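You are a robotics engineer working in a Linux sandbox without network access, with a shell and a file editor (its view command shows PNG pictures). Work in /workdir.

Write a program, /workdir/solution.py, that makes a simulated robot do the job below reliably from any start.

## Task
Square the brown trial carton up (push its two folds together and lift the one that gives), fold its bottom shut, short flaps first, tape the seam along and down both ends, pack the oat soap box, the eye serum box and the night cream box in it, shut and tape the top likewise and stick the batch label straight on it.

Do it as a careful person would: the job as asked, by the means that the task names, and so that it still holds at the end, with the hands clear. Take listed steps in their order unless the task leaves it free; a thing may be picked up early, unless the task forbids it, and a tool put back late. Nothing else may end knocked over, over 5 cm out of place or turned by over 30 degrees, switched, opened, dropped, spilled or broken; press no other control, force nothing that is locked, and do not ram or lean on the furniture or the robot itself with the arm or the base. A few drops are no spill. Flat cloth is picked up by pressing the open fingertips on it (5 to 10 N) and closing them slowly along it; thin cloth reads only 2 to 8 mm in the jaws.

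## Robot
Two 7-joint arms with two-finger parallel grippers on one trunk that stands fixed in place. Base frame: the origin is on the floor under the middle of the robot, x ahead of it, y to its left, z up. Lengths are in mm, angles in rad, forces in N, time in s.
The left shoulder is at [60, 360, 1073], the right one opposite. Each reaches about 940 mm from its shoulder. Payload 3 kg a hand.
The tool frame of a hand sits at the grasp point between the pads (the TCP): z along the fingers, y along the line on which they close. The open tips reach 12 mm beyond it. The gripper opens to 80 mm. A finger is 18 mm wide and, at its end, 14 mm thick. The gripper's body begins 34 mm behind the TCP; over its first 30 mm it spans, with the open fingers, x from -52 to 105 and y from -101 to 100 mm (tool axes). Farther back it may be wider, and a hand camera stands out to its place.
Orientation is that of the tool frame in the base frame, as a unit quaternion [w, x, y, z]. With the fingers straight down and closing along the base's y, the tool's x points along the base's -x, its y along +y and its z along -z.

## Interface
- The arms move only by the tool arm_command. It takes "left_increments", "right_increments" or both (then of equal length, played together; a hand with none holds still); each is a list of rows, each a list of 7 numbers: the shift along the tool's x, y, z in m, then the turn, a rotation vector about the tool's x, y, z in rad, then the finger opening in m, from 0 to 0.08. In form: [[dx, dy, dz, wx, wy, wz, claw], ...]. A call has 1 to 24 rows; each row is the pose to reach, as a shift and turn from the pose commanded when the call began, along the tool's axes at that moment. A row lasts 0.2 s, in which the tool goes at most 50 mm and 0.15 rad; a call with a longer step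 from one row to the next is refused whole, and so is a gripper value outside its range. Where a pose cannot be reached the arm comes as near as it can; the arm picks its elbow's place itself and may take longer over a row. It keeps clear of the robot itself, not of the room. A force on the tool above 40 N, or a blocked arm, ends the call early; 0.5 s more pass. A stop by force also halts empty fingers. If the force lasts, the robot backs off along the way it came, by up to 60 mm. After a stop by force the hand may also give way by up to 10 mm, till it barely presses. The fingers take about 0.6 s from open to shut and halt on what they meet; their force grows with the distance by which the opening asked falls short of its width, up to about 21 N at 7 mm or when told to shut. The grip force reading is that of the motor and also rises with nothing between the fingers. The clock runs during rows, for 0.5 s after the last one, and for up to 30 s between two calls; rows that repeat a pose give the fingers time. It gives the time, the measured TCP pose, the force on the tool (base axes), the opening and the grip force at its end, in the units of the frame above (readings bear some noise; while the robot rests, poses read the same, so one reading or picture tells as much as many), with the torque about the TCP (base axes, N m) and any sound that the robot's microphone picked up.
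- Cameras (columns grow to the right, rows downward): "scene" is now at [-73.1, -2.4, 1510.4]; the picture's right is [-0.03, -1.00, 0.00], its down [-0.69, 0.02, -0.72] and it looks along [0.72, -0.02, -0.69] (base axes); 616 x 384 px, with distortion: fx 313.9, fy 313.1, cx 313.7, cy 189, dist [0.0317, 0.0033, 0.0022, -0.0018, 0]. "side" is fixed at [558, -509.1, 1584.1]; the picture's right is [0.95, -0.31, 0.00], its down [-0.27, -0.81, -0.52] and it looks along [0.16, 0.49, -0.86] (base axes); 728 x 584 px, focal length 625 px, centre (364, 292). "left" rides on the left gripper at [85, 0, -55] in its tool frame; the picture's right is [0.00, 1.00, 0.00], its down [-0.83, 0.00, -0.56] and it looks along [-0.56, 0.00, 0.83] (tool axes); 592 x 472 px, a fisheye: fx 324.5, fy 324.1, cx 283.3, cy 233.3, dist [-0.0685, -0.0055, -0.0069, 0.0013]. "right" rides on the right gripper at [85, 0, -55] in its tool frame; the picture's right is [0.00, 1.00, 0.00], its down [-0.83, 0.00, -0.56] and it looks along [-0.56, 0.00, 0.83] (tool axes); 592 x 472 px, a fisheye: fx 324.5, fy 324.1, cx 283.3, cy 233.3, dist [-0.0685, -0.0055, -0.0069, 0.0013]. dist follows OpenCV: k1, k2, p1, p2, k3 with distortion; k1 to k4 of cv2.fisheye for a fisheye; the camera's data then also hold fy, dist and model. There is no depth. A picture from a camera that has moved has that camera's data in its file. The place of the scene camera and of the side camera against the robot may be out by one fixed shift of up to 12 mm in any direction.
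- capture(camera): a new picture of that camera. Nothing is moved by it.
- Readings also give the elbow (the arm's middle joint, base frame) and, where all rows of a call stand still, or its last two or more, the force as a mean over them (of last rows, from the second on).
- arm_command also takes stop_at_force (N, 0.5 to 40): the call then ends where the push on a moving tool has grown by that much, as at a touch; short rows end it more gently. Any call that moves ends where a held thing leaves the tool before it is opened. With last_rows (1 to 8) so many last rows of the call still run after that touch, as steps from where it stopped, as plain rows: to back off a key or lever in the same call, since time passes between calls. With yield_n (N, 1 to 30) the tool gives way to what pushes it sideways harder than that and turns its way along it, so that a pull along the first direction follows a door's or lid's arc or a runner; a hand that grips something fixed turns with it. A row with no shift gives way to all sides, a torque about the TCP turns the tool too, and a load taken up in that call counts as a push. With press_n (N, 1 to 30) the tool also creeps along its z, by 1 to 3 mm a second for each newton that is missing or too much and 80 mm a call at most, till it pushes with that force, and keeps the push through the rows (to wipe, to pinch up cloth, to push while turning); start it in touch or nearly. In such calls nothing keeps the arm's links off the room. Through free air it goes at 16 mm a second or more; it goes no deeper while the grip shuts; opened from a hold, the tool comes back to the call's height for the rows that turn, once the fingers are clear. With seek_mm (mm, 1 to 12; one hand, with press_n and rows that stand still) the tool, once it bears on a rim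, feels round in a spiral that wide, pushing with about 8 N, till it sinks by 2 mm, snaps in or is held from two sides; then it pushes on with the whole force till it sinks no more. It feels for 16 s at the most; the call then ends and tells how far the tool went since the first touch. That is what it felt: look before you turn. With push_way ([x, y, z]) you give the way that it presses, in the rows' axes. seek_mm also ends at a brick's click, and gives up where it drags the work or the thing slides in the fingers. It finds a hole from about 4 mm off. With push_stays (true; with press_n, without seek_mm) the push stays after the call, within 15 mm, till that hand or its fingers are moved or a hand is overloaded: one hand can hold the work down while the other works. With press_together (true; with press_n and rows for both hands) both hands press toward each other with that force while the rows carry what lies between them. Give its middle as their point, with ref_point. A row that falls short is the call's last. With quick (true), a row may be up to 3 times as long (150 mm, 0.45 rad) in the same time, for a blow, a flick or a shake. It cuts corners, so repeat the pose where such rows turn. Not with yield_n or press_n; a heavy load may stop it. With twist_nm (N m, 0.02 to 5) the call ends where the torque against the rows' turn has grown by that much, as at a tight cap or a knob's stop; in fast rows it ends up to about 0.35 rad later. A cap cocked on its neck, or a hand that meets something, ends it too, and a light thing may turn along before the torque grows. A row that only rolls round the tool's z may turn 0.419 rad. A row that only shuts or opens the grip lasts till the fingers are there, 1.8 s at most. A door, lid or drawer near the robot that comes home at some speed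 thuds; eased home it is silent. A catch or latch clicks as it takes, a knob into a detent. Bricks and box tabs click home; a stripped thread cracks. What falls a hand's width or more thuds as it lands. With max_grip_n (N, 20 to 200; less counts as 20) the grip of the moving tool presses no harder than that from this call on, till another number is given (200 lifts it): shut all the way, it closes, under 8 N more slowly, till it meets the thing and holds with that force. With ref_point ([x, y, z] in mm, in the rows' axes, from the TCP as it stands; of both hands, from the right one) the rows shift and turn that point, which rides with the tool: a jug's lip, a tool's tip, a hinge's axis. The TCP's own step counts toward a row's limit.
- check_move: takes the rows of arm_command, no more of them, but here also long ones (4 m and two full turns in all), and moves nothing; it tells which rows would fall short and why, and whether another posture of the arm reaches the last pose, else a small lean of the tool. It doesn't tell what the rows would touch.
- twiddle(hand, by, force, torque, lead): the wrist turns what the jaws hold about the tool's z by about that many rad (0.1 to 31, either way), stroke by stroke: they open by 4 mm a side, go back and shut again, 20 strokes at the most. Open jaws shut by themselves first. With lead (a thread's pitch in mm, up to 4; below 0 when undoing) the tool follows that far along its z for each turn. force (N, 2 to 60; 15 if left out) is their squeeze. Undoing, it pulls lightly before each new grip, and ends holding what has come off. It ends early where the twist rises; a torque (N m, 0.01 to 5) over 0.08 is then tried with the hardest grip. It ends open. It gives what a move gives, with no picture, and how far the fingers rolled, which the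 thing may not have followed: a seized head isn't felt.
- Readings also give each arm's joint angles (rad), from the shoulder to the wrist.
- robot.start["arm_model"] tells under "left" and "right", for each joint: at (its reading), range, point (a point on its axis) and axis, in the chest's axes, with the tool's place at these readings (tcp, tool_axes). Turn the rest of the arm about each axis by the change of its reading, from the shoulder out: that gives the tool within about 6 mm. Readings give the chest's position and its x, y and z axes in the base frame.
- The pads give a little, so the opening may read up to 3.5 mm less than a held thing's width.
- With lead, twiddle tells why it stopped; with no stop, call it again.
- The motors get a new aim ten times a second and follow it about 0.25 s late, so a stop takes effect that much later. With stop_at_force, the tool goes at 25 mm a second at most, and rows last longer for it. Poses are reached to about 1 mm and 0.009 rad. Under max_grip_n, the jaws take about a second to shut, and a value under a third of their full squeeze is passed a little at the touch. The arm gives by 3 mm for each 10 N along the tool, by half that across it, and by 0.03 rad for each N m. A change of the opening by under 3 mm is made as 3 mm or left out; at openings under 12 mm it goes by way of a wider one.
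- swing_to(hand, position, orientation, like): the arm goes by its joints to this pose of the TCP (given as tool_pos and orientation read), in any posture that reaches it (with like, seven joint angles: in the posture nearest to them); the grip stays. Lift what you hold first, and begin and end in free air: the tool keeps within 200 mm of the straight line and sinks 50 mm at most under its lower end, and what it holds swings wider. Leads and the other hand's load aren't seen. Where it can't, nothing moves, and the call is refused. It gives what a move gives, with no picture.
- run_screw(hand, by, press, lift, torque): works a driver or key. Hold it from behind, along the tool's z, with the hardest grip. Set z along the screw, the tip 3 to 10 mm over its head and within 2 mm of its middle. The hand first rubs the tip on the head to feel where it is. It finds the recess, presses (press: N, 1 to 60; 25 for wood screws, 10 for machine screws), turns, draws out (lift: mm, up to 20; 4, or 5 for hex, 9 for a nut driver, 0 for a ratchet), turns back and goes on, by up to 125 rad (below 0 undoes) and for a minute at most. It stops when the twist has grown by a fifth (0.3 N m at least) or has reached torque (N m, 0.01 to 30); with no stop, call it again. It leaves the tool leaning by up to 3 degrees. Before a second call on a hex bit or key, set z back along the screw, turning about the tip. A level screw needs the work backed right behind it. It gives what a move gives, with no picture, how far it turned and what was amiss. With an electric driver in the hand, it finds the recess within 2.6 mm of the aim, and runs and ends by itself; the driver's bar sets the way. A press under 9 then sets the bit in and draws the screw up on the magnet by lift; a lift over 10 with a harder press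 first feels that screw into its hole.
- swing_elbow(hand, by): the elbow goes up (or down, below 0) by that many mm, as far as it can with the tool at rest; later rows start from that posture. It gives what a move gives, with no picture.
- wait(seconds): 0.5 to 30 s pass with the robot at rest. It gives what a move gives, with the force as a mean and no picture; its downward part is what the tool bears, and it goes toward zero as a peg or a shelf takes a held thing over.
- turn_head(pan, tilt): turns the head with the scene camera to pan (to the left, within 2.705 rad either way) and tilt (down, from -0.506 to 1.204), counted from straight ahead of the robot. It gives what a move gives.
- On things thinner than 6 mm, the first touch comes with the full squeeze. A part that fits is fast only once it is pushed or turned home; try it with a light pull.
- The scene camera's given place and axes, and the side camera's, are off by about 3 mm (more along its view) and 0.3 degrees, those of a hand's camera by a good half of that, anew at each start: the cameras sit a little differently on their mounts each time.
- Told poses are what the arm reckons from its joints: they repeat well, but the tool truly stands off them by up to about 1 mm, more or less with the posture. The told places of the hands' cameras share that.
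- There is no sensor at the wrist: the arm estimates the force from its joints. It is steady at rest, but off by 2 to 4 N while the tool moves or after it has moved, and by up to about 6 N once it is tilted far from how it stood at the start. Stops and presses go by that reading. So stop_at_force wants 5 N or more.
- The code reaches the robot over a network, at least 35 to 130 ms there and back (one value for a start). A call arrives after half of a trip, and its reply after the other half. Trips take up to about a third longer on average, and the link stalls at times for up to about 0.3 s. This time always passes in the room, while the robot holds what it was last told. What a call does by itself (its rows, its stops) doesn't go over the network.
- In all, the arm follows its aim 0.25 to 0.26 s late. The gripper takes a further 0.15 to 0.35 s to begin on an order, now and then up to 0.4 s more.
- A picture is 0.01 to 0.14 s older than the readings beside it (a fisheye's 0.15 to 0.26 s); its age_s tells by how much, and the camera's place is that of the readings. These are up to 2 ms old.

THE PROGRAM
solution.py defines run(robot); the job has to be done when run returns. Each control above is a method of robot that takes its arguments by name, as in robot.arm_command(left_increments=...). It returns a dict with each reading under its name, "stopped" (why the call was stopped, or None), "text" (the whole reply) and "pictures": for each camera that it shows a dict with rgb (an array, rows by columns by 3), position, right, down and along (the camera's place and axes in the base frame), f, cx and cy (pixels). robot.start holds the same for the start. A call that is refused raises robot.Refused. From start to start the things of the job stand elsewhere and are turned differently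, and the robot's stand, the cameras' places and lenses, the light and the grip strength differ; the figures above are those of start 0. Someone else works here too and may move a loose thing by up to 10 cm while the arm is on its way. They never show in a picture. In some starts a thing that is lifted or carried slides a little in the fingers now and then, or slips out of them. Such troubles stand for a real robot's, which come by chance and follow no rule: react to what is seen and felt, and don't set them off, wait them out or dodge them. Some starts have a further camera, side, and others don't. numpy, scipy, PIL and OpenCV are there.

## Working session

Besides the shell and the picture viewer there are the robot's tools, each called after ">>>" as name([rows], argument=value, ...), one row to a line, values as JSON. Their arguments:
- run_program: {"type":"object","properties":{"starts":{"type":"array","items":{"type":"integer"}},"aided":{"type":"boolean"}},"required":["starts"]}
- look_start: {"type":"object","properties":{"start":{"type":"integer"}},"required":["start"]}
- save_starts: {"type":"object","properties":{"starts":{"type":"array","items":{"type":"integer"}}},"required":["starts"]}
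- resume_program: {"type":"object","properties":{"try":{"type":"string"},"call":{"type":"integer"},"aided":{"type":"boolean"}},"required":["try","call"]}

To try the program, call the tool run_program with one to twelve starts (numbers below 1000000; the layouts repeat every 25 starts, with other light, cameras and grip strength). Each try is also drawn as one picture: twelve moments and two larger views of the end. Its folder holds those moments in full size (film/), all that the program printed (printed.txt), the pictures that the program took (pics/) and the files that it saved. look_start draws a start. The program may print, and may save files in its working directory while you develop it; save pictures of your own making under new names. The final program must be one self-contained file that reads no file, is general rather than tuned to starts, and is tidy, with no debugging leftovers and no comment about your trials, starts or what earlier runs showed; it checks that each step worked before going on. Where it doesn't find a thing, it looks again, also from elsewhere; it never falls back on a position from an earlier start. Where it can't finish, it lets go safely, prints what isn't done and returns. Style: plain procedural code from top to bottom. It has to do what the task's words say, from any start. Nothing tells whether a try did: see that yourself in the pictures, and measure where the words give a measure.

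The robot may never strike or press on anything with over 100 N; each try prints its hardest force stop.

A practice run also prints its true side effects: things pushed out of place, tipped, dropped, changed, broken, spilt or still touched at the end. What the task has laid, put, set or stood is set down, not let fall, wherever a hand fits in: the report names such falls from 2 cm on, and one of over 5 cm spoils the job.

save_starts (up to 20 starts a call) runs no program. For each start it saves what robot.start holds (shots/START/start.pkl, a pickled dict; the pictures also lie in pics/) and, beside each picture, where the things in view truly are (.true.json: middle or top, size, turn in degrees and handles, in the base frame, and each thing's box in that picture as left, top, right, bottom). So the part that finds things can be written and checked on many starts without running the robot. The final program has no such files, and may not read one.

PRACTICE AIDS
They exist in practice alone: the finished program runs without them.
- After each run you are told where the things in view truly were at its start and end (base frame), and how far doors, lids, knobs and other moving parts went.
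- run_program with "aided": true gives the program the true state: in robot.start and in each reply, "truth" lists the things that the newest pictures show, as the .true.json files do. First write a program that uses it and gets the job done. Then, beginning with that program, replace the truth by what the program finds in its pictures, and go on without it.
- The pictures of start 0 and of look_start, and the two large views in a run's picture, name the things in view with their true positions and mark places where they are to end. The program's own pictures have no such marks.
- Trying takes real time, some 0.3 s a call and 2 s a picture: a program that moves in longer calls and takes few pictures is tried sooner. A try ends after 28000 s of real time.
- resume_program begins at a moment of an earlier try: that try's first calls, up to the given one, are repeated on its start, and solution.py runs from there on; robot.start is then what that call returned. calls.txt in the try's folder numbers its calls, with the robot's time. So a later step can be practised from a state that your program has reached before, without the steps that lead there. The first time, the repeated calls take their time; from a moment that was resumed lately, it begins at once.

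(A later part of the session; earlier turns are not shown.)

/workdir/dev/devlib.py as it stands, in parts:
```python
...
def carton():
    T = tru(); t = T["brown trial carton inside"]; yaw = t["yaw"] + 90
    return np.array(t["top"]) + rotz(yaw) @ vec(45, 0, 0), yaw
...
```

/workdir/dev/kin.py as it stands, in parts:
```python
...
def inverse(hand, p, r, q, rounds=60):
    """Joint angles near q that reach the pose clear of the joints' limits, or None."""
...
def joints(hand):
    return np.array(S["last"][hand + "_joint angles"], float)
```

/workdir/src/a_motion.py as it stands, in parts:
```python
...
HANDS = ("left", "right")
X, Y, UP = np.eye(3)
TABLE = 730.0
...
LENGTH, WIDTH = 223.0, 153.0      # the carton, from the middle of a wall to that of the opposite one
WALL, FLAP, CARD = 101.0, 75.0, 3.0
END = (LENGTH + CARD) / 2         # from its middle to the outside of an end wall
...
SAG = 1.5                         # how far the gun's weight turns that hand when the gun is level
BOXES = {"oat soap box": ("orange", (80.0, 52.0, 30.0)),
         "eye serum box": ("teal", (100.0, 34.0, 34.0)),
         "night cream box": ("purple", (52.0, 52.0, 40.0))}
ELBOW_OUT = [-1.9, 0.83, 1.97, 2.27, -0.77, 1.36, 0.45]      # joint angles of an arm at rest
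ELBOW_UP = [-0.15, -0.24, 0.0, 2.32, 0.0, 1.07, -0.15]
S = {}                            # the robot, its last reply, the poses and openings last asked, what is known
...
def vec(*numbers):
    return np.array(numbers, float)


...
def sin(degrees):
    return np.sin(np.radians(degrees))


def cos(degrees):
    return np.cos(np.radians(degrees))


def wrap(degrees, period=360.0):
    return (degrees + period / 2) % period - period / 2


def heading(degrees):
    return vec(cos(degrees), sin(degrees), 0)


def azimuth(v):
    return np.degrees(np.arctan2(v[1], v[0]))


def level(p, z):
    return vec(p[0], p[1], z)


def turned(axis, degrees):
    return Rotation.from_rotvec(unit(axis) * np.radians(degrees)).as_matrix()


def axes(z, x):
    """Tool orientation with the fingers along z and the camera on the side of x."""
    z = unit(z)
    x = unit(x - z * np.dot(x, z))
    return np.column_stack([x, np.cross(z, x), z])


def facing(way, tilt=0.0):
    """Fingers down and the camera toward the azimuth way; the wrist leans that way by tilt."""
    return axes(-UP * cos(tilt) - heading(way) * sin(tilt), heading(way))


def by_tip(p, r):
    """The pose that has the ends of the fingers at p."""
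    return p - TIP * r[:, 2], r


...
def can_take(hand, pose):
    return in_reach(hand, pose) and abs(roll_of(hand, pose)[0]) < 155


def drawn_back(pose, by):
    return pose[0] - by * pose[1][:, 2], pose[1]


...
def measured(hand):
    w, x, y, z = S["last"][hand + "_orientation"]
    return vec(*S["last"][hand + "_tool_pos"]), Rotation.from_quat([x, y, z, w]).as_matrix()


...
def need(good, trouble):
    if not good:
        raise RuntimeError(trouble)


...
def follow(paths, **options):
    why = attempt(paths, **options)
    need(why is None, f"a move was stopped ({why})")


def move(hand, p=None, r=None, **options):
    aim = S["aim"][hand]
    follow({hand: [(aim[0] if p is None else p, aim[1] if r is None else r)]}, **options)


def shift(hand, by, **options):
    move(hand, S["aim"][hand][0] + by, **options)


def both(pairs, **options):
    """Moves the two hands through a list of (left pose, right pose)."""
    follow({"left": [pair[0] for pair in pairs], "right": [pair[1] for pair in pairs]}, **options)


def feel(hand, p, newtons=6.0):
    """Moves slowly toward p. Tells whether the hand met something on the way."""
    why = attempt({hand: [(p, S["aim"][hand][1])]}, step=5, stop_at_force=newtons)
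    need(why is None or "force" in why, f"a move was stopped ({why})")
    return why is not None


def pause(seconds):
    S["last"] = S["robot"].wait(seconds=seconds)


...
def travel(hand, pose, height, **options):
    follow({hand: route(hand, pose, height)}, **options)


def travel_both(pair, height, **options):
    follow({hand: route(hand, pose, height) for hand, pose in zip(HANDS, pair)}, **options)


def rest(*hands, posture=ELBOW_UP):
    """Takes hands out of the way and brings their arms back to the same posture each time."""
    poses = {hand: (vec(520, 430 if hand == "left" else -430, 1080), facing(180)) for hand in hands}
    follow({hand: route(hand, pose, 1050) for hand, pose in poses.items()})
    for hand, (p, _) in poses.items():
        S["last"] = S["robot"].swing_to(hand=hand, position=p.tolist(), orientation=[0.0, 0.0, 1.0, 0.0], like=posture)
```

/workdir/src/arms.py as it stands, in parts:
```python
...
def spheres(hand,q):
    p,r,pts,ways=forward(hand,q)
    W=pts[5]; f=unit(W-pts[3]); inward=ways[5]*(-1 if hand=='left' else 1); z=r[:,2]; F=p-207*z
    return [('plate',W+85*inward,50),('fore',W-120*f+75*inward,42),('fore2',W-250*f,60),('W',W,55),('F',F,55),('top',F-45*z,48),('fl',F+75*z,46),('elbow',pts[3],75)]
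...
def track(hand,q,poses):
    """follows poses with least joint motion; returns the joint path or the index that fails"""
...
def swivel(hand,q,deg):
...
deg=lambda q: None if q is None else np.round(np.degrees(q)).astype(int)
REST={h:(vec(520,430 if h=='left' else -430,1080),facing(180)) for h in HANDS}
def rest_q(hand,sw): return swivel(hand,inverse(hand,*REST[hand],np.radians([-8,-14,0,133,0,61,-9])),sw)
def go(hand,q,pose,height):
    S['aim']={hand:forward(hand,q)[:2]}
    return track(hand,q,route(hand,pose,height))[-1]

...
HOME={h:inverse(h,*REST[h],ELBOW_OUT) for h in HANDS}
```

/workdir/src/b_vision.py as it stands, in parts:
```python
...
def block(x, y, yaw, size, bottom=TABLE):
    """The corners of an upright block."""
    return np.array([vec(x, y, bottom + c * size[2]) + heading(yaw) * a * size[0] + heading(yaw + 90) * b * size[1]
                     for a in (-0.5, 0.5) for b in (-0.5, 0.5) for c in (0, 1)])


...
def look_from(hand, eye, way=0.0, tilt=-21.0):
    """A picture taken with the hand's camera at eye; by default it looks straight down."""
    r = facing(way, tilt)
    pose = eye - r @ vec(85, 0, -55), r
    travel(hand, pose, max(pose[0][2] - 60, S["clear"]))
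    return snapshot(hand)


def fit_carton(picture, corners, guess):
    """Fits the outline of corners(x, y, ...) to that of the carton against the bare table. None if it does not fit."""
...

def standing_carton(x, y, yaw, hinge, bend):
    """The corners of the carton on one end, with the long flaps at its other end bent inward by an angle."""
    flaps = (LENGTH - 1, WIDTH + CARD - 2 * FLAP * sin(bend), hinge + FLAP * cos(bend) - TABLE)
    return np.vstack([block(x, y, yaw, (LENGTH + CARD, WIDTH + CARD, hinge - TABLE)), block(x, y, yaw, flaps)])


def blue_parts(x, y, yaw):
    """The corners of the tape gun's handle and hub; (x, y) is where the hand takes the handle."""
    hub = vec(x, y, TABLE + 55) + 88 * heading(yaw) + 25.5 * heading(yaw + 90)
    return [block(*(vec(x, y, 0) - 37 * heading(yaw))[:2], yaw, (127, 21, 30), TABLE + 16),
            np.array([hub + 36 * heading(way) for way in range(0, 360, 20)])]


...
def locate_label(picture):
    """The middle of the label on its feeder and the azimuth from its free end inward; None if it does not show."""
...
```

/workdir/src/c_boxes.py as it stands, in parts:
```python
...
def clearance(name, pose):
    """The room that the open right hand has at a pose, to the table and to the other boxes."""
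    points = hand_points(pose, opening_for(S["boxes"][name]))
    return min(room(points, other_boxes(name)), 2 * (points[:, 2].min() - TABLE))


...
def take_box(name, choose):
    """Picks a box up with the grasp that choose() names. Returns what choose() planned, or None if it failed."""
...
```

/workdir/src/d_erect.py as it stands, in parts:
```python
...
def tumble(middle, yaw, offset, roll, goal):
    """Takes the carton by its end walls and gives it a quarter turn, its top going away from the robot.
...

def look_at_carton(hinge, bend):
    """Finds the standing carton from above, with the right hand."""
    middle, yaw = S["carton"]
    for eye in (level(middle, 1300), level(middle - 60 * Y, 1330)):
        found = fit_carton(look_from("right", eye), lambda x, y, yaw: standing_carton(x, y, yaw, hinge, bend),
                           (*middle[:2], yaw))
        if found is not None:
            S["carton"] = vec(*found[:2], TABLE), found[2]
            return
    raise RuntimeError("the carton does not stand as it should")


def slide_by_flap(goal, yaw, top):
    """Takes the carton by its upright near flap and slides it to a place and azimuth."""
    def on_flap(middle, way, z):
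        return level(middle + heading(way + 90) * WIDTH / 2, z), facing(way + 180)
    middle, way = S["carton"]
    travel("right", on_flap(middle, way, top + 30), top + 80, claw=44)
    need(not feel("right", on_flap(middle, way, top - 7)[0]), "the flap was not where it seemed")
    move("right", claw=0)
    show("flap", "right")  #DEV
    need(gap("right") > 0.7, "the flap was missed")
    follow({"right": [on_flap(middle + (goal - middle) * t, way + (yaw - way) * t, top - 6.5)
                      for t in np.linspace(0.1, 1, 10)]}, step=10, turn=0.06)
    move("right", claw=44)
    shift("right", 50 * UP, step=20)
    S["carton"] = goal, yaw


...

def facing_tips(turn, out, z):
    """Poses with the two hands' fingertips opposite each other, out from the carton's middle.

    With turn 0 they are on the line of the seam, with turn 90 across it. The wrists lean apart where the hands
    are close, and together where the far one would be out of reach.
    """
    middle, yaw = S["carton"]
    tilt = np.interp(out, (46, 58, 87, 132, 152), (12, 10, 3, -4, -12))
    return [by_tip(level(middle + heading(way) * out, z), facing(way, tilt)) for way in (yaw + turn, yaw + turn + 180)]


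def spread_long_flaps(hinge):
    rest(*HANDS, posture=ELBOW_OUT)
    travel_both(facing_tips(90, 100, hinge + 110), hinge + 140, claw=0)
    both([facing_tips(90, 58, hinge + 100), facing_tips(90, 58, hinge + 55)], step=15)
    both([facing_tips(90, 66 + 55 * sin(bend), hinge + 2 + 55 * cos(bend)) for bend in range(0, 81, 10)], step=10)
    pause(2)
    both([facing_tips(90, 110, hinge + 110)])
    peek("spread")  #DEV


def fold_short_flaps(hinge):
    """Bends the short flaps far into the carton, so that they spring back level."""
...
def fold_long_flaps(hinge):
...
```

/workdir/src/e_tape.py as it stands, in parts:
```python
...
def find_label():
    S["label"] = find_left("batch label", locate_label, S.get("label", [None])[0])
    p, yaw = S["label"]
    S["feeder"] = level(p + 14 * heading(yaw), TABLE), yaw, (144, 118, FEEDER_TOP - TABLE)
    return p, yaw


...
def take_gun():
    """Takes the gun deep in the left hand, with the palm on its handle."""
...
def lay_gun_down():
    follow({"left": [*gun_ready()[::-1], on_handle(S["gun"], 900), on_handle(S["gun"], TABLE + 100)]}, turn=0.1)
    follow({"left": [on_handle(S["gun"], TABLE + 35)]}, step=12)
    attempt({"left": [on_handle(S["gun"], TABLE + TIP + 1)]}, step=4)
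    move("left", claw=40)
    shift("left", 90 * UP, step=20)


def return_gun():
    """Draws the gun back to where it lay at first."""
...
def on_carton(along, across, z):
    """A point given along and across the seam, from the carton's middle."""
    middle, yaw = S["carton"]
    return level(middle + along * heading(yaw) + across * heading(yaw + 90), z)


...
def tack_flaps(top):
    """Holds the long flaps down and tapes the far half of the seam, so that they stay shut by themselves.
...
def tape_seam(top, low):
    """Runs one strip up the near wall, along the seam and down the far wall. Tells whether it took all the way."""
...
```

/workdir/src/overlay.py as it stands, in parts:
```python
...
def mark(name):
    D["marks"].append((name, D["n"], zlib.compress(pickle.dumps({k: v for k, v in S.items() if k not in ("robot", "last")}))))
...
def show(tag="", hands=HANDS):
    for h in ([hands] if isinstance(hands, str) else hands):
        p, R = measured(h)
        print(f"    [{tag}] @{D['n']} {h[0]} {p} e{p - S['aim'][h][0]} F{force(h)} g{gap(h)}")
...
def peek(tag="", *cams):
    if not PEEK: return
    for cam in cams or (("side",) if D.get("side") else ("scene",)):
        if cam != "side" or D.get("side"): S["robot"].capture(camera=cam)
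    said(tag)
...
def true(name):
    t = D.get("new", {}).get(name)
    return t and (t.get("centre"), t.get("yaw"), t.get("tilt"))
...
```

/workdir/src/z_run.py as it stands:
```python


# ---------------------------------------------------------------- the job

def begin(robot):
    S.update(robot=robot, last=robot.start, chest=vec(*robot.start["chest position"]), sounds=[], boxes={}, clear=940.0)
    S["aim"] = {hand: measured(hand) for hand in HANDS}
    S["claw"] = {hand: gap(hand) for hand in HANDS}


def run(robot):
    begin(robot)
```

```bash
cd /workdir/src; python - <<'E'
s=open('b_vision.py').read()
a=s.index('def standing_carton('); b=s.index('def blue_parts(')
s=s[:a]+'''def lying_carton(x, y, yaw):
    """The corners of the carton on its side, with its bottom shut and its open top toward the robot."""
    return block(*(vec(x, y, 0) + (FLAP - CARD) / 2 * heading(yaw + 90))[:2], yaw,
                 (LENGTH + CARD, WALL + FLAP + 1, WIDTH + CARD))


def standing_carton(x, y, yaw, hinge, long=0.0, short=0.0):
    """The corners of the carton on one end, with the long and short flaps at its other end bent in by these angles."""
    return np.vstack([block(x, y, yaw, (LENGTH + CARD, WIDTH + CARD, hinge - TABLE)),
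                      block(x, y, yaw, (LENGTH - 1, WIDTH + CARD - 2 * FLAP * sin(long), 0), hinge + FLAP * cos(long)),
                      block(x, y, yaw, (LENGTH + CARD - 2 * FLAP * sin(short), WIDTH - 5, 0), hinge - 4 + FLAP * cos(short))])


'''+s[b:]
open('b_vision.py','w').write(s)

s=open('d_erect.py').read()
a=s.index('def look_at_carton('); b=s.index('def slide_by_flap(')
s=s[:a]+'''def carton_shows(corners, *more):
    """Looks down on the carton with the right hand, and notes its place if it has the shape of corners()."""
    middle, yaw = S["carton"]
    for eye in (level(middle, 1300), level(middle - 60 * Y, 1330)):
        found = fit_carton(look_from("right", eye), lambda x, y, yaw: corners(x, y, yaw, *more), (*middle[:2], yaw))
        if found is not None:
            S["carton"] = vec(*found[:2], TABLE), found[2]
            return True
    return False


def find_carton(hinge, long=0.0, short=0.0):
    need(carton_shows(standing_carton, hinge, long, short), "the carton does not stand as it should")


def work_place():
    return vec(np.clip(S["front"] + 100, 655, 697), 55, TABLE)


def open_place(least=380, most=520):
    """Where the carton has room for a hand at each end, between the parked boxes and the label feeder."""
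    return vec(705, S["edge"] + np.clip(-S["edge"], least + 15, most + 15), TABLE)


'''+s[b:]
s=s.replace('''def facing_tips(turn, out, z):''','''def facing_tips(turn, out, z, carton=None):''').replace('''    middle, yaw = S["carton"]
    tilt = np.interp''','''    middle, yaw = carton or S["carton"]
    tilt = np.interp''')
s=s.replace('''def spread_long_flaps(hinge):''','''def slide_shut_carton(goal, yaw, top):
    """Takes the shut carton between the fingers of both hands and slides it to a place and azimuth."""
    middle, way = S["carton"]
    rest(*HANDS, posture=ELBOW_OUT)
    travel_both(facing_tips(0, END + 24, top + 40), top + 100, claw=70)
    both([facing_tips(0, END + 24, top - 26)], step=12)
    both([facing_tips(0, END + 7, top - 26)], step=5)
    show("vice"); peek()  #DEV
    both([facing_tips(0, END + 7, top - 26, (middle + (goal - middle) * t, way + (yaw - way) * t))
          for t in np.linspace(0.1, 1, 10)], step=10, turn=0.06)
    S["carton"] = goal, yaw
    show("slid"); peek()  #DEV
    both([facing_tips(0, END + 24, top - 26), facing_tips(0, END + 24, top + 70)], step=15)


def spread_long_flaps(hinge):''')
open('d_erect.py','w').write(s)
E
cat > f_pack.py <<'E'


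# ---------------------------------------------------------------- packing

def stowing(name):
    """A grasp with which the hand can follow a box down into the carton, or None."""
    p, yaw, size = S["boxes"][name]
    _, out, reach = STOWED[name]
    for way in sorted(wrap(yaw + np.arange(0, 360, 90 if size[0] == size[1] else 180)), key=abs):
        pose = p + UP * (size[2] + 1) - heading(way) * (out - reach), facing(way, -32)
        if can_take("right", pose) and can_take("right", drawn_back(pose, 110)) and clearance(name, pose) > 2:
            return (pose,)
    return None


def stow(name, floor):
    """Carries the box in the right hand into the carton and sets it down on a floor of that height."""
    side, _, reach = STOWED[name]
    size = S["boxes"][name][2]
    p, r = on_carton(0, side * reach, floor + size[2] + 1), facing(S["carton"][1] + side * 90, -32)
    travel("right", (level(p, 975), r), 975, step=30)
    move("right", p + 30 * UP, step=14)
    show("over", "right")  #DEV
    feel("right", p - 2 * UP)
    show("set", "right")  #DEV
    need(measured("right")[0][2] < p[2] + 14, f"the {name} does not go down into the carton")
    move("right", claw=size[1] + 16)
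    move("right", level(p, 975), step=20)
E
python - <<'E'
s=open('/workdir/src/a_motion.py').read()
s=s.replace('ELBOW_OUT = ','''STOWED = {"oat soap box": (-1, 29.0, 26.0),      # its side of the seam; how far from it its middle and the TCP go
          "night cream box": (1, 43.0, 29.0),
          "eye serum box": (-1, 18.0, 20.0)}
ELBOW_OUT = ''',1)
open('/workdir/src/a_motion.py','w').write(s)
E
echo "slide_shut_carton take_box stow" >> trace.txt
cat > /tmp/code.py <<'E'
print(S["carton"])
slide_shut_carton(open_place(),90,908.5)
rest(*HANDS); find_carton(907.5,90,90)
goal=level(open_place(360,360),808.5)
tumble(level(S["carton"][0],856),S["carton"][1],vec(-40,0,10),-35,goal); S["carton"]=goal,90
rest("left"); print(carton_shows(lying_carton))
tumble(level(S["carton"][0],808.5),S["carton"][1],vec(-25,0,40),-65,level(goal,782.5))
rest(*HANDS); find_carton(834)
slide_by_flap(work_place(),36,909); find_carton(834)
spread_long_flaps(834); rest(*HANDS); find_carton(834,-43)
for name,floor in zip(STOWED,(733,733,773)):
    print(name, take_box(name,stowing)); stow(name,floor)
mark("packed")
find_carton(834,-43)
E
./mk.py dev "$(cat /tmp/code.py)" 054 done
```

```text
resume 054_start20 call 254
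```

>>> resume_program(try="054_start20", call=254, aided=true)

```text
start 20: the program ran to its end; ended at 752 s after 81 calls; force stops 0; side effects: tc carton back top is still touched; tc carton right top is still touched; picture: runs/055_start20/film.png
truly, at the start (base frame, mm): brown trial carton middle [655.0, 301.0, 732.0], turned -81.0 degrees; oat soap box middle [682.0, -10.0, 745.0], turned -157.0 degrees; brown trial carton inside top [611.0, 294.0, 808.0], turned -81.0 degrees; eye serum box middle [864.0, -2.0, 747.0], turned -134.0 degrees; night cream box middle [713.0, -260.0, 750.0], turned -39.0 degrees; batch label middle [652.0, 507.0, 805.0], turned -88.0 degrees; brown trial carton left bottom flap middle [565.0, 323.0, 738.0], turned to 0.0 degrees (shut 90.0, open 0.0); brown trial carton front bottom flap middle [567.0, 288.0, 732.0], turned to 0.0 degrees (shut 90.0, open 0.0); brown trial carton left wall middle [649.0, 336.0, 738.0], turned to 2.0 degrees (shut 90.0, open 0.0); label feeder middle [678.0, 508.0, 767.0], turned -88.0 degrees; brown trial carton left top flap middle [733.0, 348.0, 738.0], turned to 0.0 degrees (shut 90.0, open 0.0); brown trial carton back bottom flap middle [589.0, 139.0, 741.0], turned to 0.0 degrees (shut 90.0, open 0.0); brown trial carton front top flap middle [742.0, 314.0, 732.0], turned to 0.0 degrees (shut 90.0, open 0.0); brown trial carton back wall middle [677.0, 153.0, 741.0], turned to 178.0 degrees (shut 90.0, open 0.0); brown trial carton back top flap middle [765.0, 166.0, 741.0], turned to 0.0 degrees (shut 90.0, open 0.0)
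truly, at the end (base frame, mm): brown trial carton middle [701.0, -6.0, 783.0], turned -143.0 degrees; brown trial carton inside top [654.0, 55.0, 738.0], turned -143.0 degrees; eye serum box middle [905.0, -302.0, 747.0], turned -179.0 degrees; night cream box middle [608.0, -303.0, 750.0], turned -90.0 degrees; batch label middle [652.0, 507.0, 805.0], turned -88.0 degrees; brown trial carton front bottom flap middle [678.0, 24.0, 732.0], turned to 90.2 degrees (shut 90.0, open 0.0); brown trial carton back bottom flap middle [630.0, 85.0, 732.0], turned to 90.2 degrees (shut 90.0, open 0.0); brown trial carton left bottom flap middle [712.0, 99.0, 736.0], turned to 89.9 degrees (shut 90.0, open 0.0); brown trial carton right bottom flap middle [595.0, 10.0, 736.0], turned to 89.9 degrees (shut 90.0, open 0.0); brown trial carton back wall middle [606.0, 115.0, 782.0], turned to 90.7 degrees (shut 90.0, open 0.0); brown trial carton left wall middle [742.0, 123.0, 783.0], turned to 89.3 degrees (shut 90.0, open 0.0); brown trial carton front top flap middle [716.0, -25.0, 862.0], turned to -39.9 degrees (shut 90.0, open 0.0); brown trial carton right wall middle [565.0, -13.0, 782.0], turned to 89.3 degrees (shut 90.0, open 0.0); brown trial carton left top flap middle [742.0, 123.0, 868.0], turned to 0.0 degrees (shut 90.0, open 0.0); brown trial carton right top flap middle [566.0, -13.0, 867.0], turned to 2.0 degrees (shut 90.0, open 0.0); brown trial carton back top flap middle [591.0, 135.0, 862.0], turned to -41.7 degrees (shut 90.0, open 0.0)
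truly, parts that move: brown trial carton left bottom flap turns from 90 (shut) to 0 (open) degrees: 0 at the start, 0 to 90 on the way, 89.9 at the end; brown trial carton front bottom flap turns from 90 (shut) to 0 (open) degrees: 0 at the start, 0 to 90.3 on the way, 90.2 at the end; brown trial carton left wall turns from 90 (shut) to 0 (open) degrees: 2 at the start, 2 to 89.3 on the way, 89.3 at the end; brown trial carton left top flap turns from 90 (shut) to 0 (open) degrees: 0 at the start, 0 to 0 on the way, 0 at the end; brown trial carton back bottom flap turns from 90 (shut) to 0 (open) degrees: 0 at the start, 0 to 90.3 on the way, 90.2 at the end; brown trial carton front top flap turns from 90 (shut) to 0 (open) degrees: 0 at the start, -74.5 to 1 on the way, -39.9 at the end; brown trial carton back wall turns from 90 (shut) to 0 (open) degrees: 178 at the start, 90.7 to 178 on the way, 90.7 at the end; brown trial carton back top flap turns from 90 (shut) to 0 (open) degrees: 0 at the start, -74.9 to 0.6 on the way, -41.7 at the end

END @335 t=752.3 real=216
```

```bash
cd /workdir; ./lg
```

```text
(array([657.3,  57.3, 730. ]), np.float64(35.92275808546173))
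> slide_shut_carton @254 t=531
    [vice] @261 l [756.6 131.4 895.5] e[2.5 4.  0.4] F[8.  6.3 0.9] g70.2
    [vice] @261 r [558.2 -13.5 894.6] e[-2.3 -0.6 -0.5] F[-6.3 -5.1  1.3] g69.9
    T  @262 bb=90 bw=91 fb=90 lb=90 lw=89 rb=90 rw=89 | mid [657.5  59.5 856.5] az 36.6 | inside [658.0, 60.0, 901.0] y-143 tNone
    [slid] @263 l [705.6 152.7 895.4] e[0.6 3.2 0.3] F[1.2 7.2 1.3] g70.2
    [slid] @263 r [705.7 -93.2 894.2] e[ 0.7 -3.7 -0.9] F[ 0.  -6.6 -2.2] g70.2
    T  @264 bb=90 bw=91 fb=90 lb=90 lw=89 rb=90 rw=89 | mid [705.5  30.  856.5] az 90.8 | inside [706.0, 31.0, 901.0] y-89 tNone
    fit [708.6  33.2  90.5] 0.98
    T  @272 bb=90 bw=91 fb=90 lb=90 lw=89 rb=90 rw=89 | mid [705.5  30.  856. ] az 90.8 | inside [705.0, 31.0, 901.0] y-89 tNone
> tumble @272 t=585
    [clasp 113.3] @276 l [666.3 160.6 868.9] e[0.6 3.8 0.4] F[-0.6  6.9 -0.2] g49.9
    [clasp 113.3] @276 r [669.2 -94.8 868.5] e[ 1.2 -3.8  0. ] F[ 3.3 -7.2  4.6] g50.1
    [turned] @278 l [717.7 137.1 869.6] e[ 0.7  3.3 -0.3] F[-0.7  5.5  0. ] g49.9
    [turned] @278 r [ 717.8 -117.3  869.2] e[ 0.8 -3.5 -0.7] F[ 2.3 -4.5  5.9] g49.9
    T  @279 bb=90 bw=91 fb=90 lb=90 lw=89 rb=90 rw=89 | mid [705.5  10.  831. ] az 90.3 | inside [750.0, 11.0, 831.0] y-90 tNone
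    [down] @280 l [717.7 137.3 850. ] e[0.7 3.5 0.1] F[-0.2  4.8 -0.8] g49.9
    [down] @280 r [ 717.2 -117.3  849. ] e[ 0.2 -3.5 -0.9] F[ 3.8 -6.   6.3] g49.9
    fit [708.   13.2  89.6] 0.985
    T  @288 fb=90 lb=90 lw=89 rb=90 rw=89 | mid [705.    9.5 808.5] az 90.0 
True
> tumble @288 t=626
    [clasp 113.3] @292 l [682.9 140.1 850.1] e[0.7 3.5 0.8] F[0.8 5.8 1.2] g50.4
    [clasp 113.3] @292 r [ 680.8 -114.   849.4] e[ 0.2 -4.1  0.1] F[ 3.  -5.5  6.7] g49.9
    [turned] @294 l [747.6 137.9 830.7] e[1.3 3.8 0.4] F[ 2.1  4.5 -2.4] g50.4
    [turned] @294 r [ 746.  -117.2  829.7] e[-0.3 -3.1 -0.6] F[ 1.7 -5.   4.6] g50.1
    T  @295 bb=90 bw=91 fb=90 lb=90 lw=89 rb=90 rw=89 | mid [705.5  10.  803.5] az 89.7 
    [down] @296 l [747.5 137.5 810.3] e[1.2 3.4 0. ] F[ 1.2  6.4 -0.2] g50.4
    [down] @296 r [ 746.7 -117.6  809.6] e[ 0.4 -3.5 -0.7] F[ 1.6 -4.9  5.8] g50.1
    fit [708.9  12.8  89.8] 0.994
    T  @305 bw=91 | inside [705.0, 11.0, 738.0] y-90 tNone
> slide_by_flap @305 t=667
    [flap] @308 r [632.2  13.4 902.1] e[-0.2  0.3  0.1] F[0.4 0.2 0.7] g3.5
    fit [657.4  55.6  35.9] 0.983
    T  @315 bw=91 rw=89 | inside [654.0, 53.0, 738.0] y-144 tNone
> spread_long_flaps @315 t=691
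    T spread @325 bb=90 bt=-40 bw=91 fb=90 ft=-40 lb=90 lw=89 rw=89 | mid [653.5  52.5 782. ] az 35.9 | inside [655.0, 53.0, 738.0] y-144 tNone
    fit [657.1  55.7  36.2] 0.975
    T  @332 bt=-40 bw=91 ft=-40 rw=89 | inside [655.0, 53.0, 738.0] y-144 tNone
> take_box @332 t=743
oat soap box None
> stow @332 t=743
    [over] @334 r [672.2  35.  794.2] e[-0.3  0.3  0.2] F[ 0.9  2.  -1.8] g0.0
    [set] @335 r [675.3  39.5 780.1] e[2.8 4.8 4.4] F[ 0.7  1.4 -2.4] g0.0
DEV EXC 335                 ~^^^^^^^^^
  File "solution.py", line 1201, in stow
    need(measured("right")[0][2] < p[2] + 14, f"the {name} does not go down into the carton")
    ~~~~^^^^^^^^^^^^^^^^^^^^^^^^^^^^^^^^^^^^^^^^^^^^^^^^^^^^^^^^^^^^^^^^^^^^^^^^^^^^^^^^^^^^^
  File "solution.py", line 154, in need
    raise RuntimeError(trouble)
RuntimeError: the oat soap box does not go down into the carton

END @335 t=752.3 real=216
```

```bash
cd /workdir; tail -3 runs/055_start20/joints.txt | cut -d'|' -f2; ls runs/055_start20/film | tail -2; cd src; python - <<'E'
exec(open('/workdir/src/arms.py').read())
import re
l=open('/workdir/runs/055_start20/joints.txt').readlines()[-1].split('|')[1]
q=np.radians([float(x) for x in re.findall(r'\[(.*?)\]',l)[1].split()])
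A=turned(UP,37)
for n,c,r in spheres('right',q): print(n,(c-vec(654,55,0))@A,r)
E
```

```text
 [672.   34.4 974.6] [ 36  40   6  77 -38  71 -70] [ 270 -198 1263]
 [672.2  35.  794.2] [ 36  56   4  76 -43  59 -61] [ 304 -173 1183]
 [675.3  39.5 780.1] [ 37  58   3  74 -43  57 -61] [ 307 -170 1171]
10_747s.png
11_752s.png
plate [-112.8  111.5  935. ] 50
fore [-212.    98.5  999.4] 42
fore2 [-288.9   37.  1099.6] 60
W [-72.2  48.6 975.3] 55
F [  5.1  84.4 953.5] 55
top [  4.7 108.5 991.5] 48
fl [  5.8  44.3 890.1] 46
elbow [-412.5   30.4 1170.5] 75
```

View /workdir/runs/055_start20/film.png

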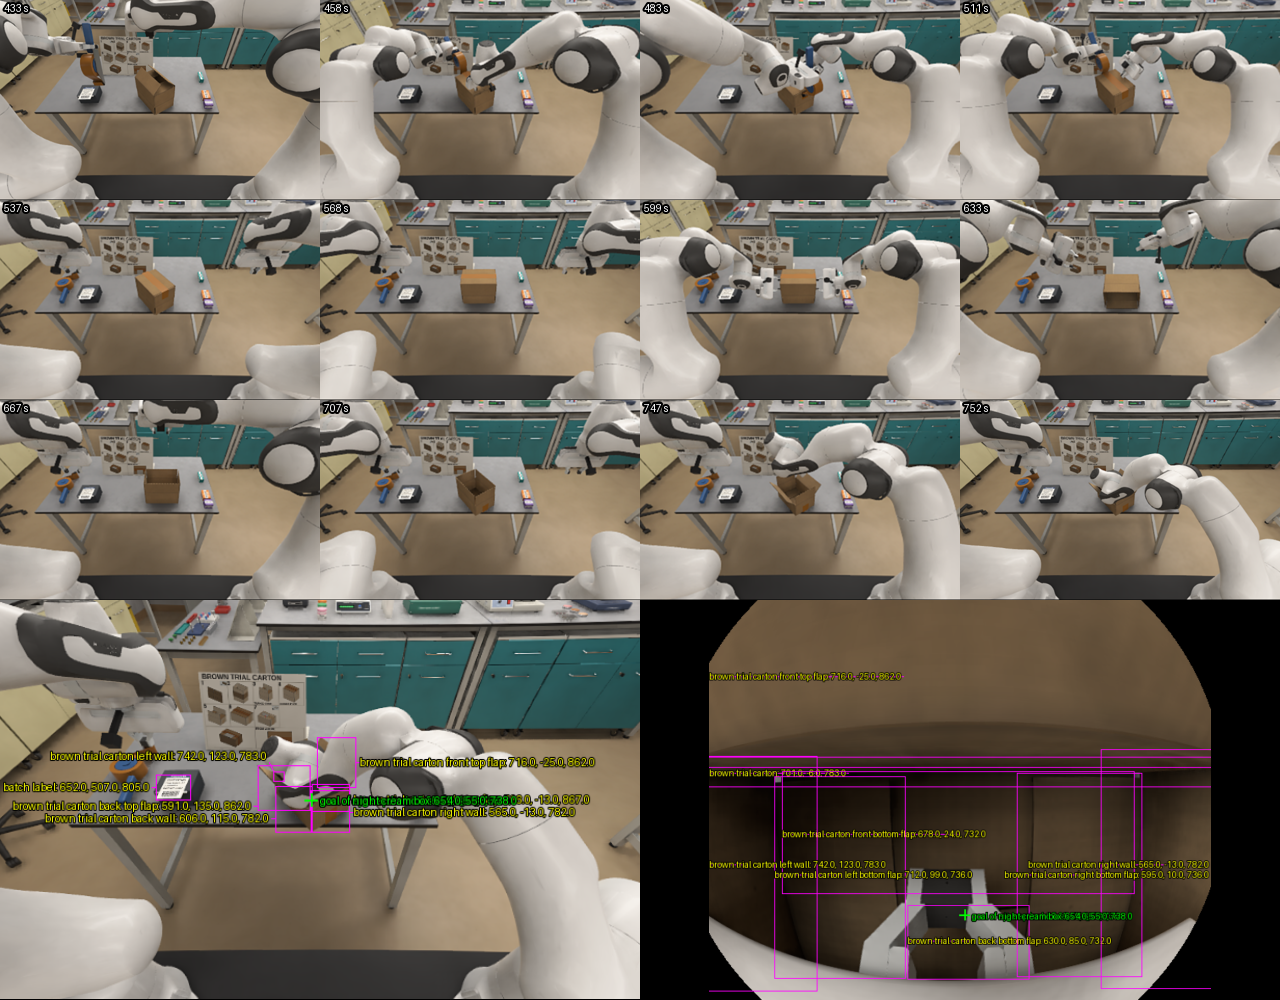

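```bash
cd /workdir/src; python - <<'E'
exec(open('/workdir/src/arms.py').read())
def flap_pts():
    P=[]
    for s in (-1,1):
        for t in np.linspace(-1,1,21):
            for u in (0.5,1):
                P+=[on_carton(s*111.5,t*74,830+75*u), on_carton(t*110,s*(76.5+75*u*sin(41)),834+75*u*cos(41))]
    return np.array(P)
for W,yaw in (((655,55),36),((697,55),36),((705,30),90),((705,-170),90),((680,0),60)):
  S['carton']=(vec(*W,730),float(yaw)); P=flap_pts()
  for side in (-1,1):
    for tilt in (-32,-25):
      o=[]
      for sw in (-10,0,15,30,50,70):
        q=go('right',rest_q('right',sw),(on_carton(0,side*26,975),facing(yaw+side*90,tilt)),975)
        q=None if q is None else track('right',q,[(on_carton(0,side*26,764),facing(yaw+side*90,tilt))])[-1]
        if q is None: o.append('X'); continue
        g=min((round(np.linalg.norm(P-c,axis=1).min()-r),n) for n,c,r in spheres('right',q) if n!='fl')
        o.append(f"{sw}>{swivel('right',q,None):.0f}:{g[0]}{g[1]}")
      print(W,yaw,side,tilt,*o)
E
```

```text
(655, 55) 36 -1 -32 -10>33:-14plate 0>14:-12plate 15>-16:-27plate 30>-33:-29plate X X
(655, 55) 36 -1 -25 -10>33:-10plate 0>13:-12plate 15>-16:-14plate 30>-32:-22plate X X
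(655, 55) 36 1 -32 -10>32:-4W 0>14:5W 15>-16:9F 30>-34:9F X X
(655, 55) 36 1 -25 -10>31:1W 0>14:8W 15>-15:20W 30>-33:24W X X
(697, 55) 36 -1 -32 -10>33:-11plate 0>14:-17plate 15>-17:-30plate 30>-34:-27plate X X
(697, 55) 36 -1 -25 -10>33:-12plate 0>14:-11plate 15>-17:-18plate 30>-33:-22plate X X
(697, 55) 36 1 -32 -10>33:-4W 0>14:4W 15>-17:9F 30>-36:9F X X
(697, 55) 36 1 -25 -10>32:2W 0>14:8W 15>-17:17W 30>-36:20W X X
(705, 30) 90 -1 -32 -10>23:-14plate 0>3:-12W 15>-20:-35W X X X
(705, 30) 90 -1 -25 -10>26:-13plate 0>7:-9plate 15>-16:-23W X X X
(705, 30) 90 1 -32 X X X X X X
(705, 30) 90 1 -25 X X X X X X
(705, -170) 90 -1 -32 -10>9:-20plate 0>-14:-18W 15>-13:-25W 30>43:-14plate 50>60:-12W 70>73:-11W
(705, -170) 90 -1 -25 -10>13:-11plate 0>-3:-16W 15>-11:-27W 30>46:-14plate 50>63:-12plate 70>75:-10plate
(705, -170) 90 1 -32 -10>30:10F 0>9:10F 15>-23:10F 30>-38:10F 50>79:10F 70>79:10F
(705, -170) 90 1 -25 -10>29:34F 0>8:34F 15>-22:34F 30>-39:33plate 50>55:34F 70>63:34F
(680, 0) 60 -1 -32 -10>27:-25plate 0>8:-29plate 15>-20:-19plate X X X
(680, 0) 60 -1 -25 -10>27:-13plate 0>8:-19plate 15>-18:-17plate X X X
(680, 0) 60 1 -32 -10>33:10F 0>13:10F 15>-19:10F 30>-36:10F X X
(680, 0) 60 1 -25 -10>32:18W 0>13:27W 15>-18:34F 30>-36:34F X X
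```

```bash
cd /workdir/src; python - <<'E'
exec(open('/workdir/src/arms.py').read())
def flap_pts(b=41):
    P=[]
    for s in (-1,1):
        for t in np.linspace(-1,1,21):
            for u in (0.5,1):
                P+=[on_carton(s*111.5,t*74,830+75*u), on_carton(t*110,s*(76.5+75*u*sin(b)),834+75*u*cos(b))]
    return np.array(P)
q0=inverse('right',*REST['right'],ELBOW_UP); print(deg(q0),swivel('right',q0,None), swivel('right',HOME['right'],None))
for W in ((655,55),(697,55),(700,-150)):
 for yaw in (-20,0,20,36,55,90,110):
  S['carton']=(vec(*W,730),float(yaw)); P=flap_pts(); P2=flap_pts(55); o=[]
  for side,z in ((-1,776),(1,765)):
      for qq in (q0,HOME['right']):
        q=go('right',qq,(on_carton(0,side*26,975),facing(yaw+side*90,-30)),975)
        q=None if q is None else track('right',q,[(on_carton(0,side*26,z),facing(yaw+side*90,-30))])[-1]
        if q is None: o.append('X'); continue
        g=[min((round(np.linalg.norm(p-c,axis=1).min()-r),n) for n,c,r in spheres('right',q) if n!='fl') for p in (P,P2)]
        o.append(f"[{side} {swivel('right',q,None):.0f}: {g[0][0]}{g[0][1]} {g[1][0]}]")
  print(W,yaw,*o)
E
```

```text
[ -9 -14   0 133   0  61  -9] 0.013514009680428483 50.45269287424155
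(655, 55) -20 X X [1 34: -30W -26] [1 81: -25W -26]
(655, 55) 0 [-1 17: 11plate 11] [-1 50: 17plate 17] [1 16: -11W -11] [1 27: -8W -8]
(655, 55) 20 [-1 16: 0plate 0] [-1 50: 6plate 6] [1 15: -2W -2] [1 44: -11W -11]
(655, 55) 36 [-1 14: -4plate -4] [-1 50: -3plate -3] [1 14: 7W 7] [1 48: -9W -9]
(655, 55) 55 [-1 11: -9plate 3] [-1 51: -2plate -2] [1 15: 17F 18] [1 50: 3W 3]
(655, 55) 90 [-1 4: -12plate -12] [-1 56: -16plate -12] X X
(655, 55) 110 [-1 0: -15W -3] [-1 61: -2W -7] X X
(697, 55) -20 X X [1 43: -30W -26] [1 79: -27plate -27]
(697, 55) 0 X X [1 15: -12W -12] [1 27: -9W -9]
(697, 55) 20 [-1 15: -4plate -4] [-1 51: -2plate -2] [1 14: -3W -3] [1 47: -11W -11]
(697, 55) 36 [-1 14: -2plate -2] [-1 51: -4plate -4] [1 14: 6W 6] [1 50: -7W -7]
(697, 55) 55 [-1 12: -15plate -2] [-1 52: -11plate 4] [1 15: 17F 17] [1 52: 8W 8]
(697, 55) 90 [-1 6: -5plate -10] [-1 57: -11plate -12] X X
(697, 55) 110 [-1 4: -20W -7] [-1 63: -11W -4] X X
(700, -150) -20 [-1 10: 17plate 17] [-1 50: 26F 28] [1 13: -7W -7] [1 26: -8W -8]
(700, -150) 0 [-1 9: 5plate 5] [-1 50: 15plate 15] [1 10: 5W 5] [1 42: -8W -8]
(700, -150) 20 [-1 7: -3plate -3] [-1 50: 2plate 2] [1 9: 15W 15] [1 46: -9W -9]
(700, -150) 36 [-1 5: -2plate -2] [-1 51: -4plate -4] [1 8: 17F 24] [1 48: 0W 0]
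(700, -150) 55 [-1 2: -15plate 0] [-1 52: -9plate 3] [1 8: 17F 36] [1 49: 13W 13]
(700, -150) 90 [-1 -8: -5W -7] [-1 60: -8plate -11] [1 9: 17F 36] [1 51: 17F 35]
(700, -150) 110 [-1 1: -21W -17] [-1 68: -16W -2] [1 10: 17F 36] [1 51: 17F 35]
```

```bash
cd /workdir/src; python - <<'E'
s=open('a_motion.py').read()
a=s.index('STOWED = '); b=s.index('ELBOW_OUT = ')
s=s[:a]+'''# How a box is packed: its side of the seam, how far from the seam its middle and the TCP go, the tilt of the hand
# and the height at which its foot is let go.
STOWED = {"oat soap box": (1, 29.0, 24.0, -30.0, TABLE + 4),
          "night cream box": (-1, 42.0, 25.0, -27.0, TABLE + 8),
          "eye serum box": (1, 18.0, 18.0, -30.0, TABLE + 42)}
'''+s[b:]
open('a_motion.py','w').write(s)
s=open('f_pack.py').read()
s=s.replace('_, out, reach = STOWED[name]','_, out, reach, tilt, _ = STOWED[name]').replace('facing(way, -32)','facing(way, tilt)')
s=s.replace('def stow(name, floor):','def stow(name):').replace(' and sets it down on a floor of that height',' and sets it down')
s=s.replace('side, _, reach = STOWED[name]','side, _, reach, tilt, floor = STOWED[name]').replace('side * 90, -32)','side * 90, tilt)').replace('feel("right", p - 2 * UP)','feel("right", p)')
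open('f_pack.py','w').write(s)
s=open('d_erect.py').read()
s=s.replace('S["carton"] = vec(*found[:2], TABLE), found[2]','S["carton"] = vec(*found[:2], TABLE) - S["bias"], found[2]')
open('d_erect.py','w').write(s)
E
cat > g_label.py <<'E'


# ---------------------------------------------------------------- the label

def pointing(p, way, pitch):
    """The pose that has the fingers one above the other, pointing toward an azimuth and down by pitch."""
    return p, axes(heading(way) * cos(pitch) - UP * sin(pitch), heading(way - 90))


def take_label():
    """Pinches the label's free end and peels it off the feeder."""
    p, yaw = find_label()
    p, yaw = locate_label(look_from("left", level(p, 1050))) or (p, yaw)

    def at(back, up):
        return pointing(p - (53 + back) * heading(yaw) + up * UP, yaw, 35)
    travel("left", at(40, 60), 930, claw=24)
    follow({"left": [at(25, 10)]}, step=15)
    follow({"left": [at(10, 6), at(0, 1)]}, step=4)
    show("label", "left"); peek("", "left")  #DEV
    move("left", *at(0, 7), claw=0)
    show("shut", "left")  #DEV
    follow({"left": [at(2, 14), at(6, 24), at(11, 48), at(16, 78)]}, step=4)
    follow({"left": [at(16, 150)]}, step=12)
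    show("up", "left"); peek(); print(true("batch label"))  #DEV


def dab(along, across, top, tilt=0.0):
    """Presses the right fingertips on the top of the carton."""
    p, r = by_tip(on_carton(along, across, top + 9 * sin(tilt)), facing(S["carton"][1] + 180, tilt))
    move("right", p + 12 * UP, r, step=20)
    feel("right", p - 8 * UP, 7)
    show("dab", "right")  #DEV


def stick_label(top):
    """Rolls the label down on the far long flap, from its hanging end on, and presses it on."""
    def at(lift, up=0.0):
        return pointing(on_carton(-33 + 76 * cos(lift), LABEL_OUT, top + 24 + 76 * sin(lift) + up), S["carton"][1] + 180, 45)
    travel("left", at(53, 30), 975, step=25, turn=0.08)
    pause(1.5)
    peek(); print(true("batch label"))  #DEV
    follow({"left": [at(lift) for lift in range(53, -1, -4)] + [at(0)]}, step=4)
    show("laid", "left"); peek(); print(true("batch label"))  #DEV
    travel("right", by_tip(on_carton(-75, LABEL_OUT, top + 40), facing(S["carton"][1] + 180, 25)), 930, claw=36)
    dab(-38, LABEL_OUT, top, 25)
    peek(); print(true("batch label"))  #DEV
    move("left", claw=12)
    follow({"left": [drawn_back(S["aim"]["left"], 35)]}, step=4)
    show("off", "left"); peek(); print(true("batch label"))  #DEV
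    follow({"left": [drawn_back(S["aim"]["left"], 100)]})
    rest("left")
    peek(); print(true("batch label"))  #DEV
    for along in (0, 22, 46):
        shift("right", 20 * UP)
        dab(along, LABEL_OUT, top)
    shift("right", 60 * UP)
    peek(); print(true("batch label"))  #DEV
E
sed -i 's/^BOXES = {/LABEL_OUT = -35.0                 # from the seam to the middle of the label\nBOXES = {/' a_motion.py
sed -i 's/boxes={}, clear=940.0)/boxes={},\n             clear=940.0, bias=np.zeros(3))/' z_run.py
echo "take_label stick_label return_gun" >> trace.txt
cat > /tmp/code.py <<'E'
S["bias"]=vec(3.4,2.9,0); S["carton"]=S["carton"][0]-S["bias"],S["carton"][1]
for name in ("night cream box","oat soap box","eye serum box"):
    need(take_box(name,stowing),"no"); stow(name)
mark("packed")
find_carton(834,-41)
print([true(n) for n in BOXES])
rest(*HANDS, posture=ELBOW_OUT)
travel_both(facing_tips(45, 130, 834 + 110), 834 + 140, claw=0)
fold_short_flaps(834); fold_long_flaps(834)
rest(*HANDS); take_gun(); find_carton(834,44,90)
low=tack_flaps(835.5); print(tape_seam(835.5,low)); lay_gun_down()
rest(*HANDS); find_carton(834,90,90)
slide_shut_carton(open_place(),90,835.5); rest(*HANDS)
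take_label(); stick_label(835.5); find_carton(834,90,90); rest("right"); return_gun(); rest("left")
E
./mk.py dev "$(cat /tmp/code.py)" 055 take_box
```

```text
resume 055_start20 call 332
```

>>> resume_program(try="055_start20", call=332, aided=true)

```text
start 20: the program ran to its end; ended at 800 s after 23 calls; force stops 0; side effects: tc soap is still touched; picture: runs/056_start20/film.png
truly, at the start (base frame, mm): brown trial carton middle [655.0, 301.0, 732.0], turned -81.0 degrees; oat soap box middle [682.0, -10.0, 745.0], turned -157.0 degrees; brown trial carton inside top [611.0, 294.0, 808.0], turned -81.0 degrees; eye serum box middle [864.0, -2.0, 747.0], turned -134.0 degrees; night cream box middle [713.0, -260.0, 750.0], turned -39.0 degrees; batch label middle [652.0, 507.0, 805.0], turned -88.0 degrees; brown trial carton left bottom flap middle [565.0, 323.0, 738.0], turned to 0.0 degrees (shut 90.0, open 0.0); brown trial carton front bottom flap middle [567.0, 288.0, 732.0], turned to 0.0 degrees (shut 90.0, open 0.0); brown trial carton left wall middle [649.0, 336.0, 738.0], turned to 2.0 degrees (shut 90.0, open 0.0); label feeder middle [678.0, 508.0, 767.0], turned -88.0 degrees; brown trial carton left top flap middle [733.0, 348.0, 738.0], turned to 0.0 degrees (shut 90.0, open 0.0); brown trial carton back bottom flap middle [589.0, 139.0, 741.0], turned to 0.0 degrees (shut 90.0, open 0.0); brown trial carton front top flap middle [742.0, 314.0, 732.0], turned to 0.0 degrees (shut 90.0, open 0.0); brown trial carton back wall middle [677.0, 153.0, 741.0], turned to 178.0 degrees (shut 90.0, open 0.0); brown trial carton back top flap middle [765.0, 166.0, 741.0], turned to 0.0 degrees (shut 90.0, open 0.0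)
truly, at the end (base frame, mm): brown trial carton middle [702.0, -15.0, 782.0], turned -144.0 degrees; oat soap box middle [641.0, 70.0, 767.0], turned -54.0 degrees; brown trial carton inside top [657.0, 48.0, 738.0], turned -144.0 degrees; eye serum box middle [905.0, -302.0, 747.0], turned -179.0 degrees; batch label middle [652.0, 507.0, 805.0], turned -88.0 degrees; brown trial carton back wall middle [611.0, 109.0, 782.0], turned to 90.7 degrees (shut 90.0, open 0.0); brown trial carton back bottom flap middle [633.0, 78.0, 732.0], turned to 90.2 degrees (shut 90.0, open 0.0); brown trial carton front bottom flap middle [680.0, 16.0, 732.0], turned to 90.2 degrees (shut 90.0, open 0.0); brown trial carton left bottom flap middle [717.0, 90.0, 736.0], turned to 89.9 degrees (shut 90.0, open 0.0); brown trial carton right bottom flap middle [597.0, 4.0, 736.0], turned to 89.9 degrees (shut 90.0, open 0.0); brown trial carton back top flap middle [597.0, 129.0, 862.0], turned to -40.3 degrees (shut 90.0, open 0.0); brown trial carton left wall middle [747.0, 113.0, 782.0], turned to 89.3 degrees (shut 90.0, open 0.0); brown trial carton right wall middle [566.0, -18.0, 782.0], turned to 89.3 degrees (shut 90.0, open 0.0); brown trial carton left top flap middle [747.0, 113.0, 867.0], turned to 0.0 degrees (shut 90.0, open 0.0); brown trial carton right top flap middle [566.0, -18.0, 867.0], turned to -0.0 degrees (shut 90.0, open 0.0); brown trial carton front top flap middle [717.0, -35.0, 862.0], turned to -39.7 degrees (shut 90.0, open 0.0)
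truly, parts that move: brown trial carton left bottom flap turns from 90 (shut) to 0 (open) degrees: 0 at the start, 0 to 90 on the way, 89.9 at the end; brown trial carton front bottom flap turns from 90 (shut) to 0 (open) degrees: 0 at the start, 0 to 90.2 on the way, 90.2 at the end; brown trial carton left wall turns from 90 (shut) to 0 (open) degrees: 2 at the start, 2 to 89.3 on the way, 89.3 at the end; brown trial carton left top flap turns from 90 (shut) to 0 (open) degrees: 0 at the start, 0 to 0 on the way, 0 at the end; brown trial carton back bottom flap turns from 90 (shut) to 0 (open) degrees: 0 at the start, 0 to 90.3 on the way, 90.2 at the end; brown trial carton front top flap turns from 90 (shut) to 0 (open) degrees: 0 at the start, -74.3 to 0.4 on the way, -39.7 at the end; brown trial carton back wall turns from 90 (shut) to 0 (open) degrees: 178 at the start, 90.7 to 178 on the way, 90.7 at the end; brown trial carton back top flap turns from 90 (shut) to 0 (open) degrees: 0 at the start, -75.4 to 0.8 on the way, -40.3 at the end

END @355 t=800.2 real=70
```

```bash
cd /workdir; ./lg
```

```text
> take_box @332 t=745
    box night cream box (array([ 610.9, -301.6]), 0, 52.0) true ([608.0, -303.0, 750.0], -90.0, 0)
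> stow @339 t=759
    [over] @341 r [669.1  32.9 809.1] e[0.6 0.3 0.1] F[-0.4  1.7 -2.1] g50.1
    [set] @342 r [668.9  32.5 778.8] e[ 0.4 -0.1 -0.2] F[ 1.4  0.  -1.1] g50.1
> take_box @344 t=772
    box oat soap box (array([ 697.1, -302.1]), 180, 52.0) true ([694.0, -304.0, 745.0], -180.0, 0)
> stow @351 t=786
    [over] @354 r [640.   73.8 797.5] e[0.4 1.6 2.5] F[ 0.2 -0.6  7. ] g50.6
    [set] @355 r [639.7  72.9 781.9] e[0.1 0.7 0. ] F[ 0.  -0.6  2.9] g50.8
DEV EXC 355                 ~^^^^^^^^^
  File "solution.py", line 1204, in stow
    need(measured("right")[0][2] < p[2] + 14, f"the {name} does not go down into the carton")
    ~~~~^^^^^^^^^^^^^^^^^^^^^^^^^^^^^^^^^^^^^^^^^^^^^^^^^^^^^^^^^^^^^^^^^^^^^^^^^^^^^^^^^^^^^
  File "solution.py", line 157, in need
    raise RuntimeError(trouble)
RuntimeError: the oat soap box does not go down into the carton

END @355 t=800.2 real=70
```

```bash
cd /workdir; tail -16 runs/056_start20/joints.txt | cut -d'|' -f2 | tail -6; python - <<'E'
from PIL import Image
im=Image.open('/workdir/runs/056_start20/film.png'); im.crop((0,400,1280,1000)).save('/tmp/s.png')
E
```

```text
 [ 692.  -302.2  760.8] [  -8   45    5  106 -105    2  -79] [ 339 -390 1240]
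 [ 692.4 -302.7  808.9] [ -7  37   4 113 -89   1 -95] [ 316 -385 1274]
 [ 666.7 -114.9  975.1] [ -8  22  31 110  -3  41 -41] [ 250 -345 1338]
 [639.9  72.7 974.5] [17 40 18 78 20 67 76] [ 306 -259 1263]
 [640.   73.8 797.5] [18 56 18 78 18 53 71] [ 344 -242 1184]
 [639.7  72.9 781.9] [18 58 18 77 18 52 70] [ 347 -241 1175]
```

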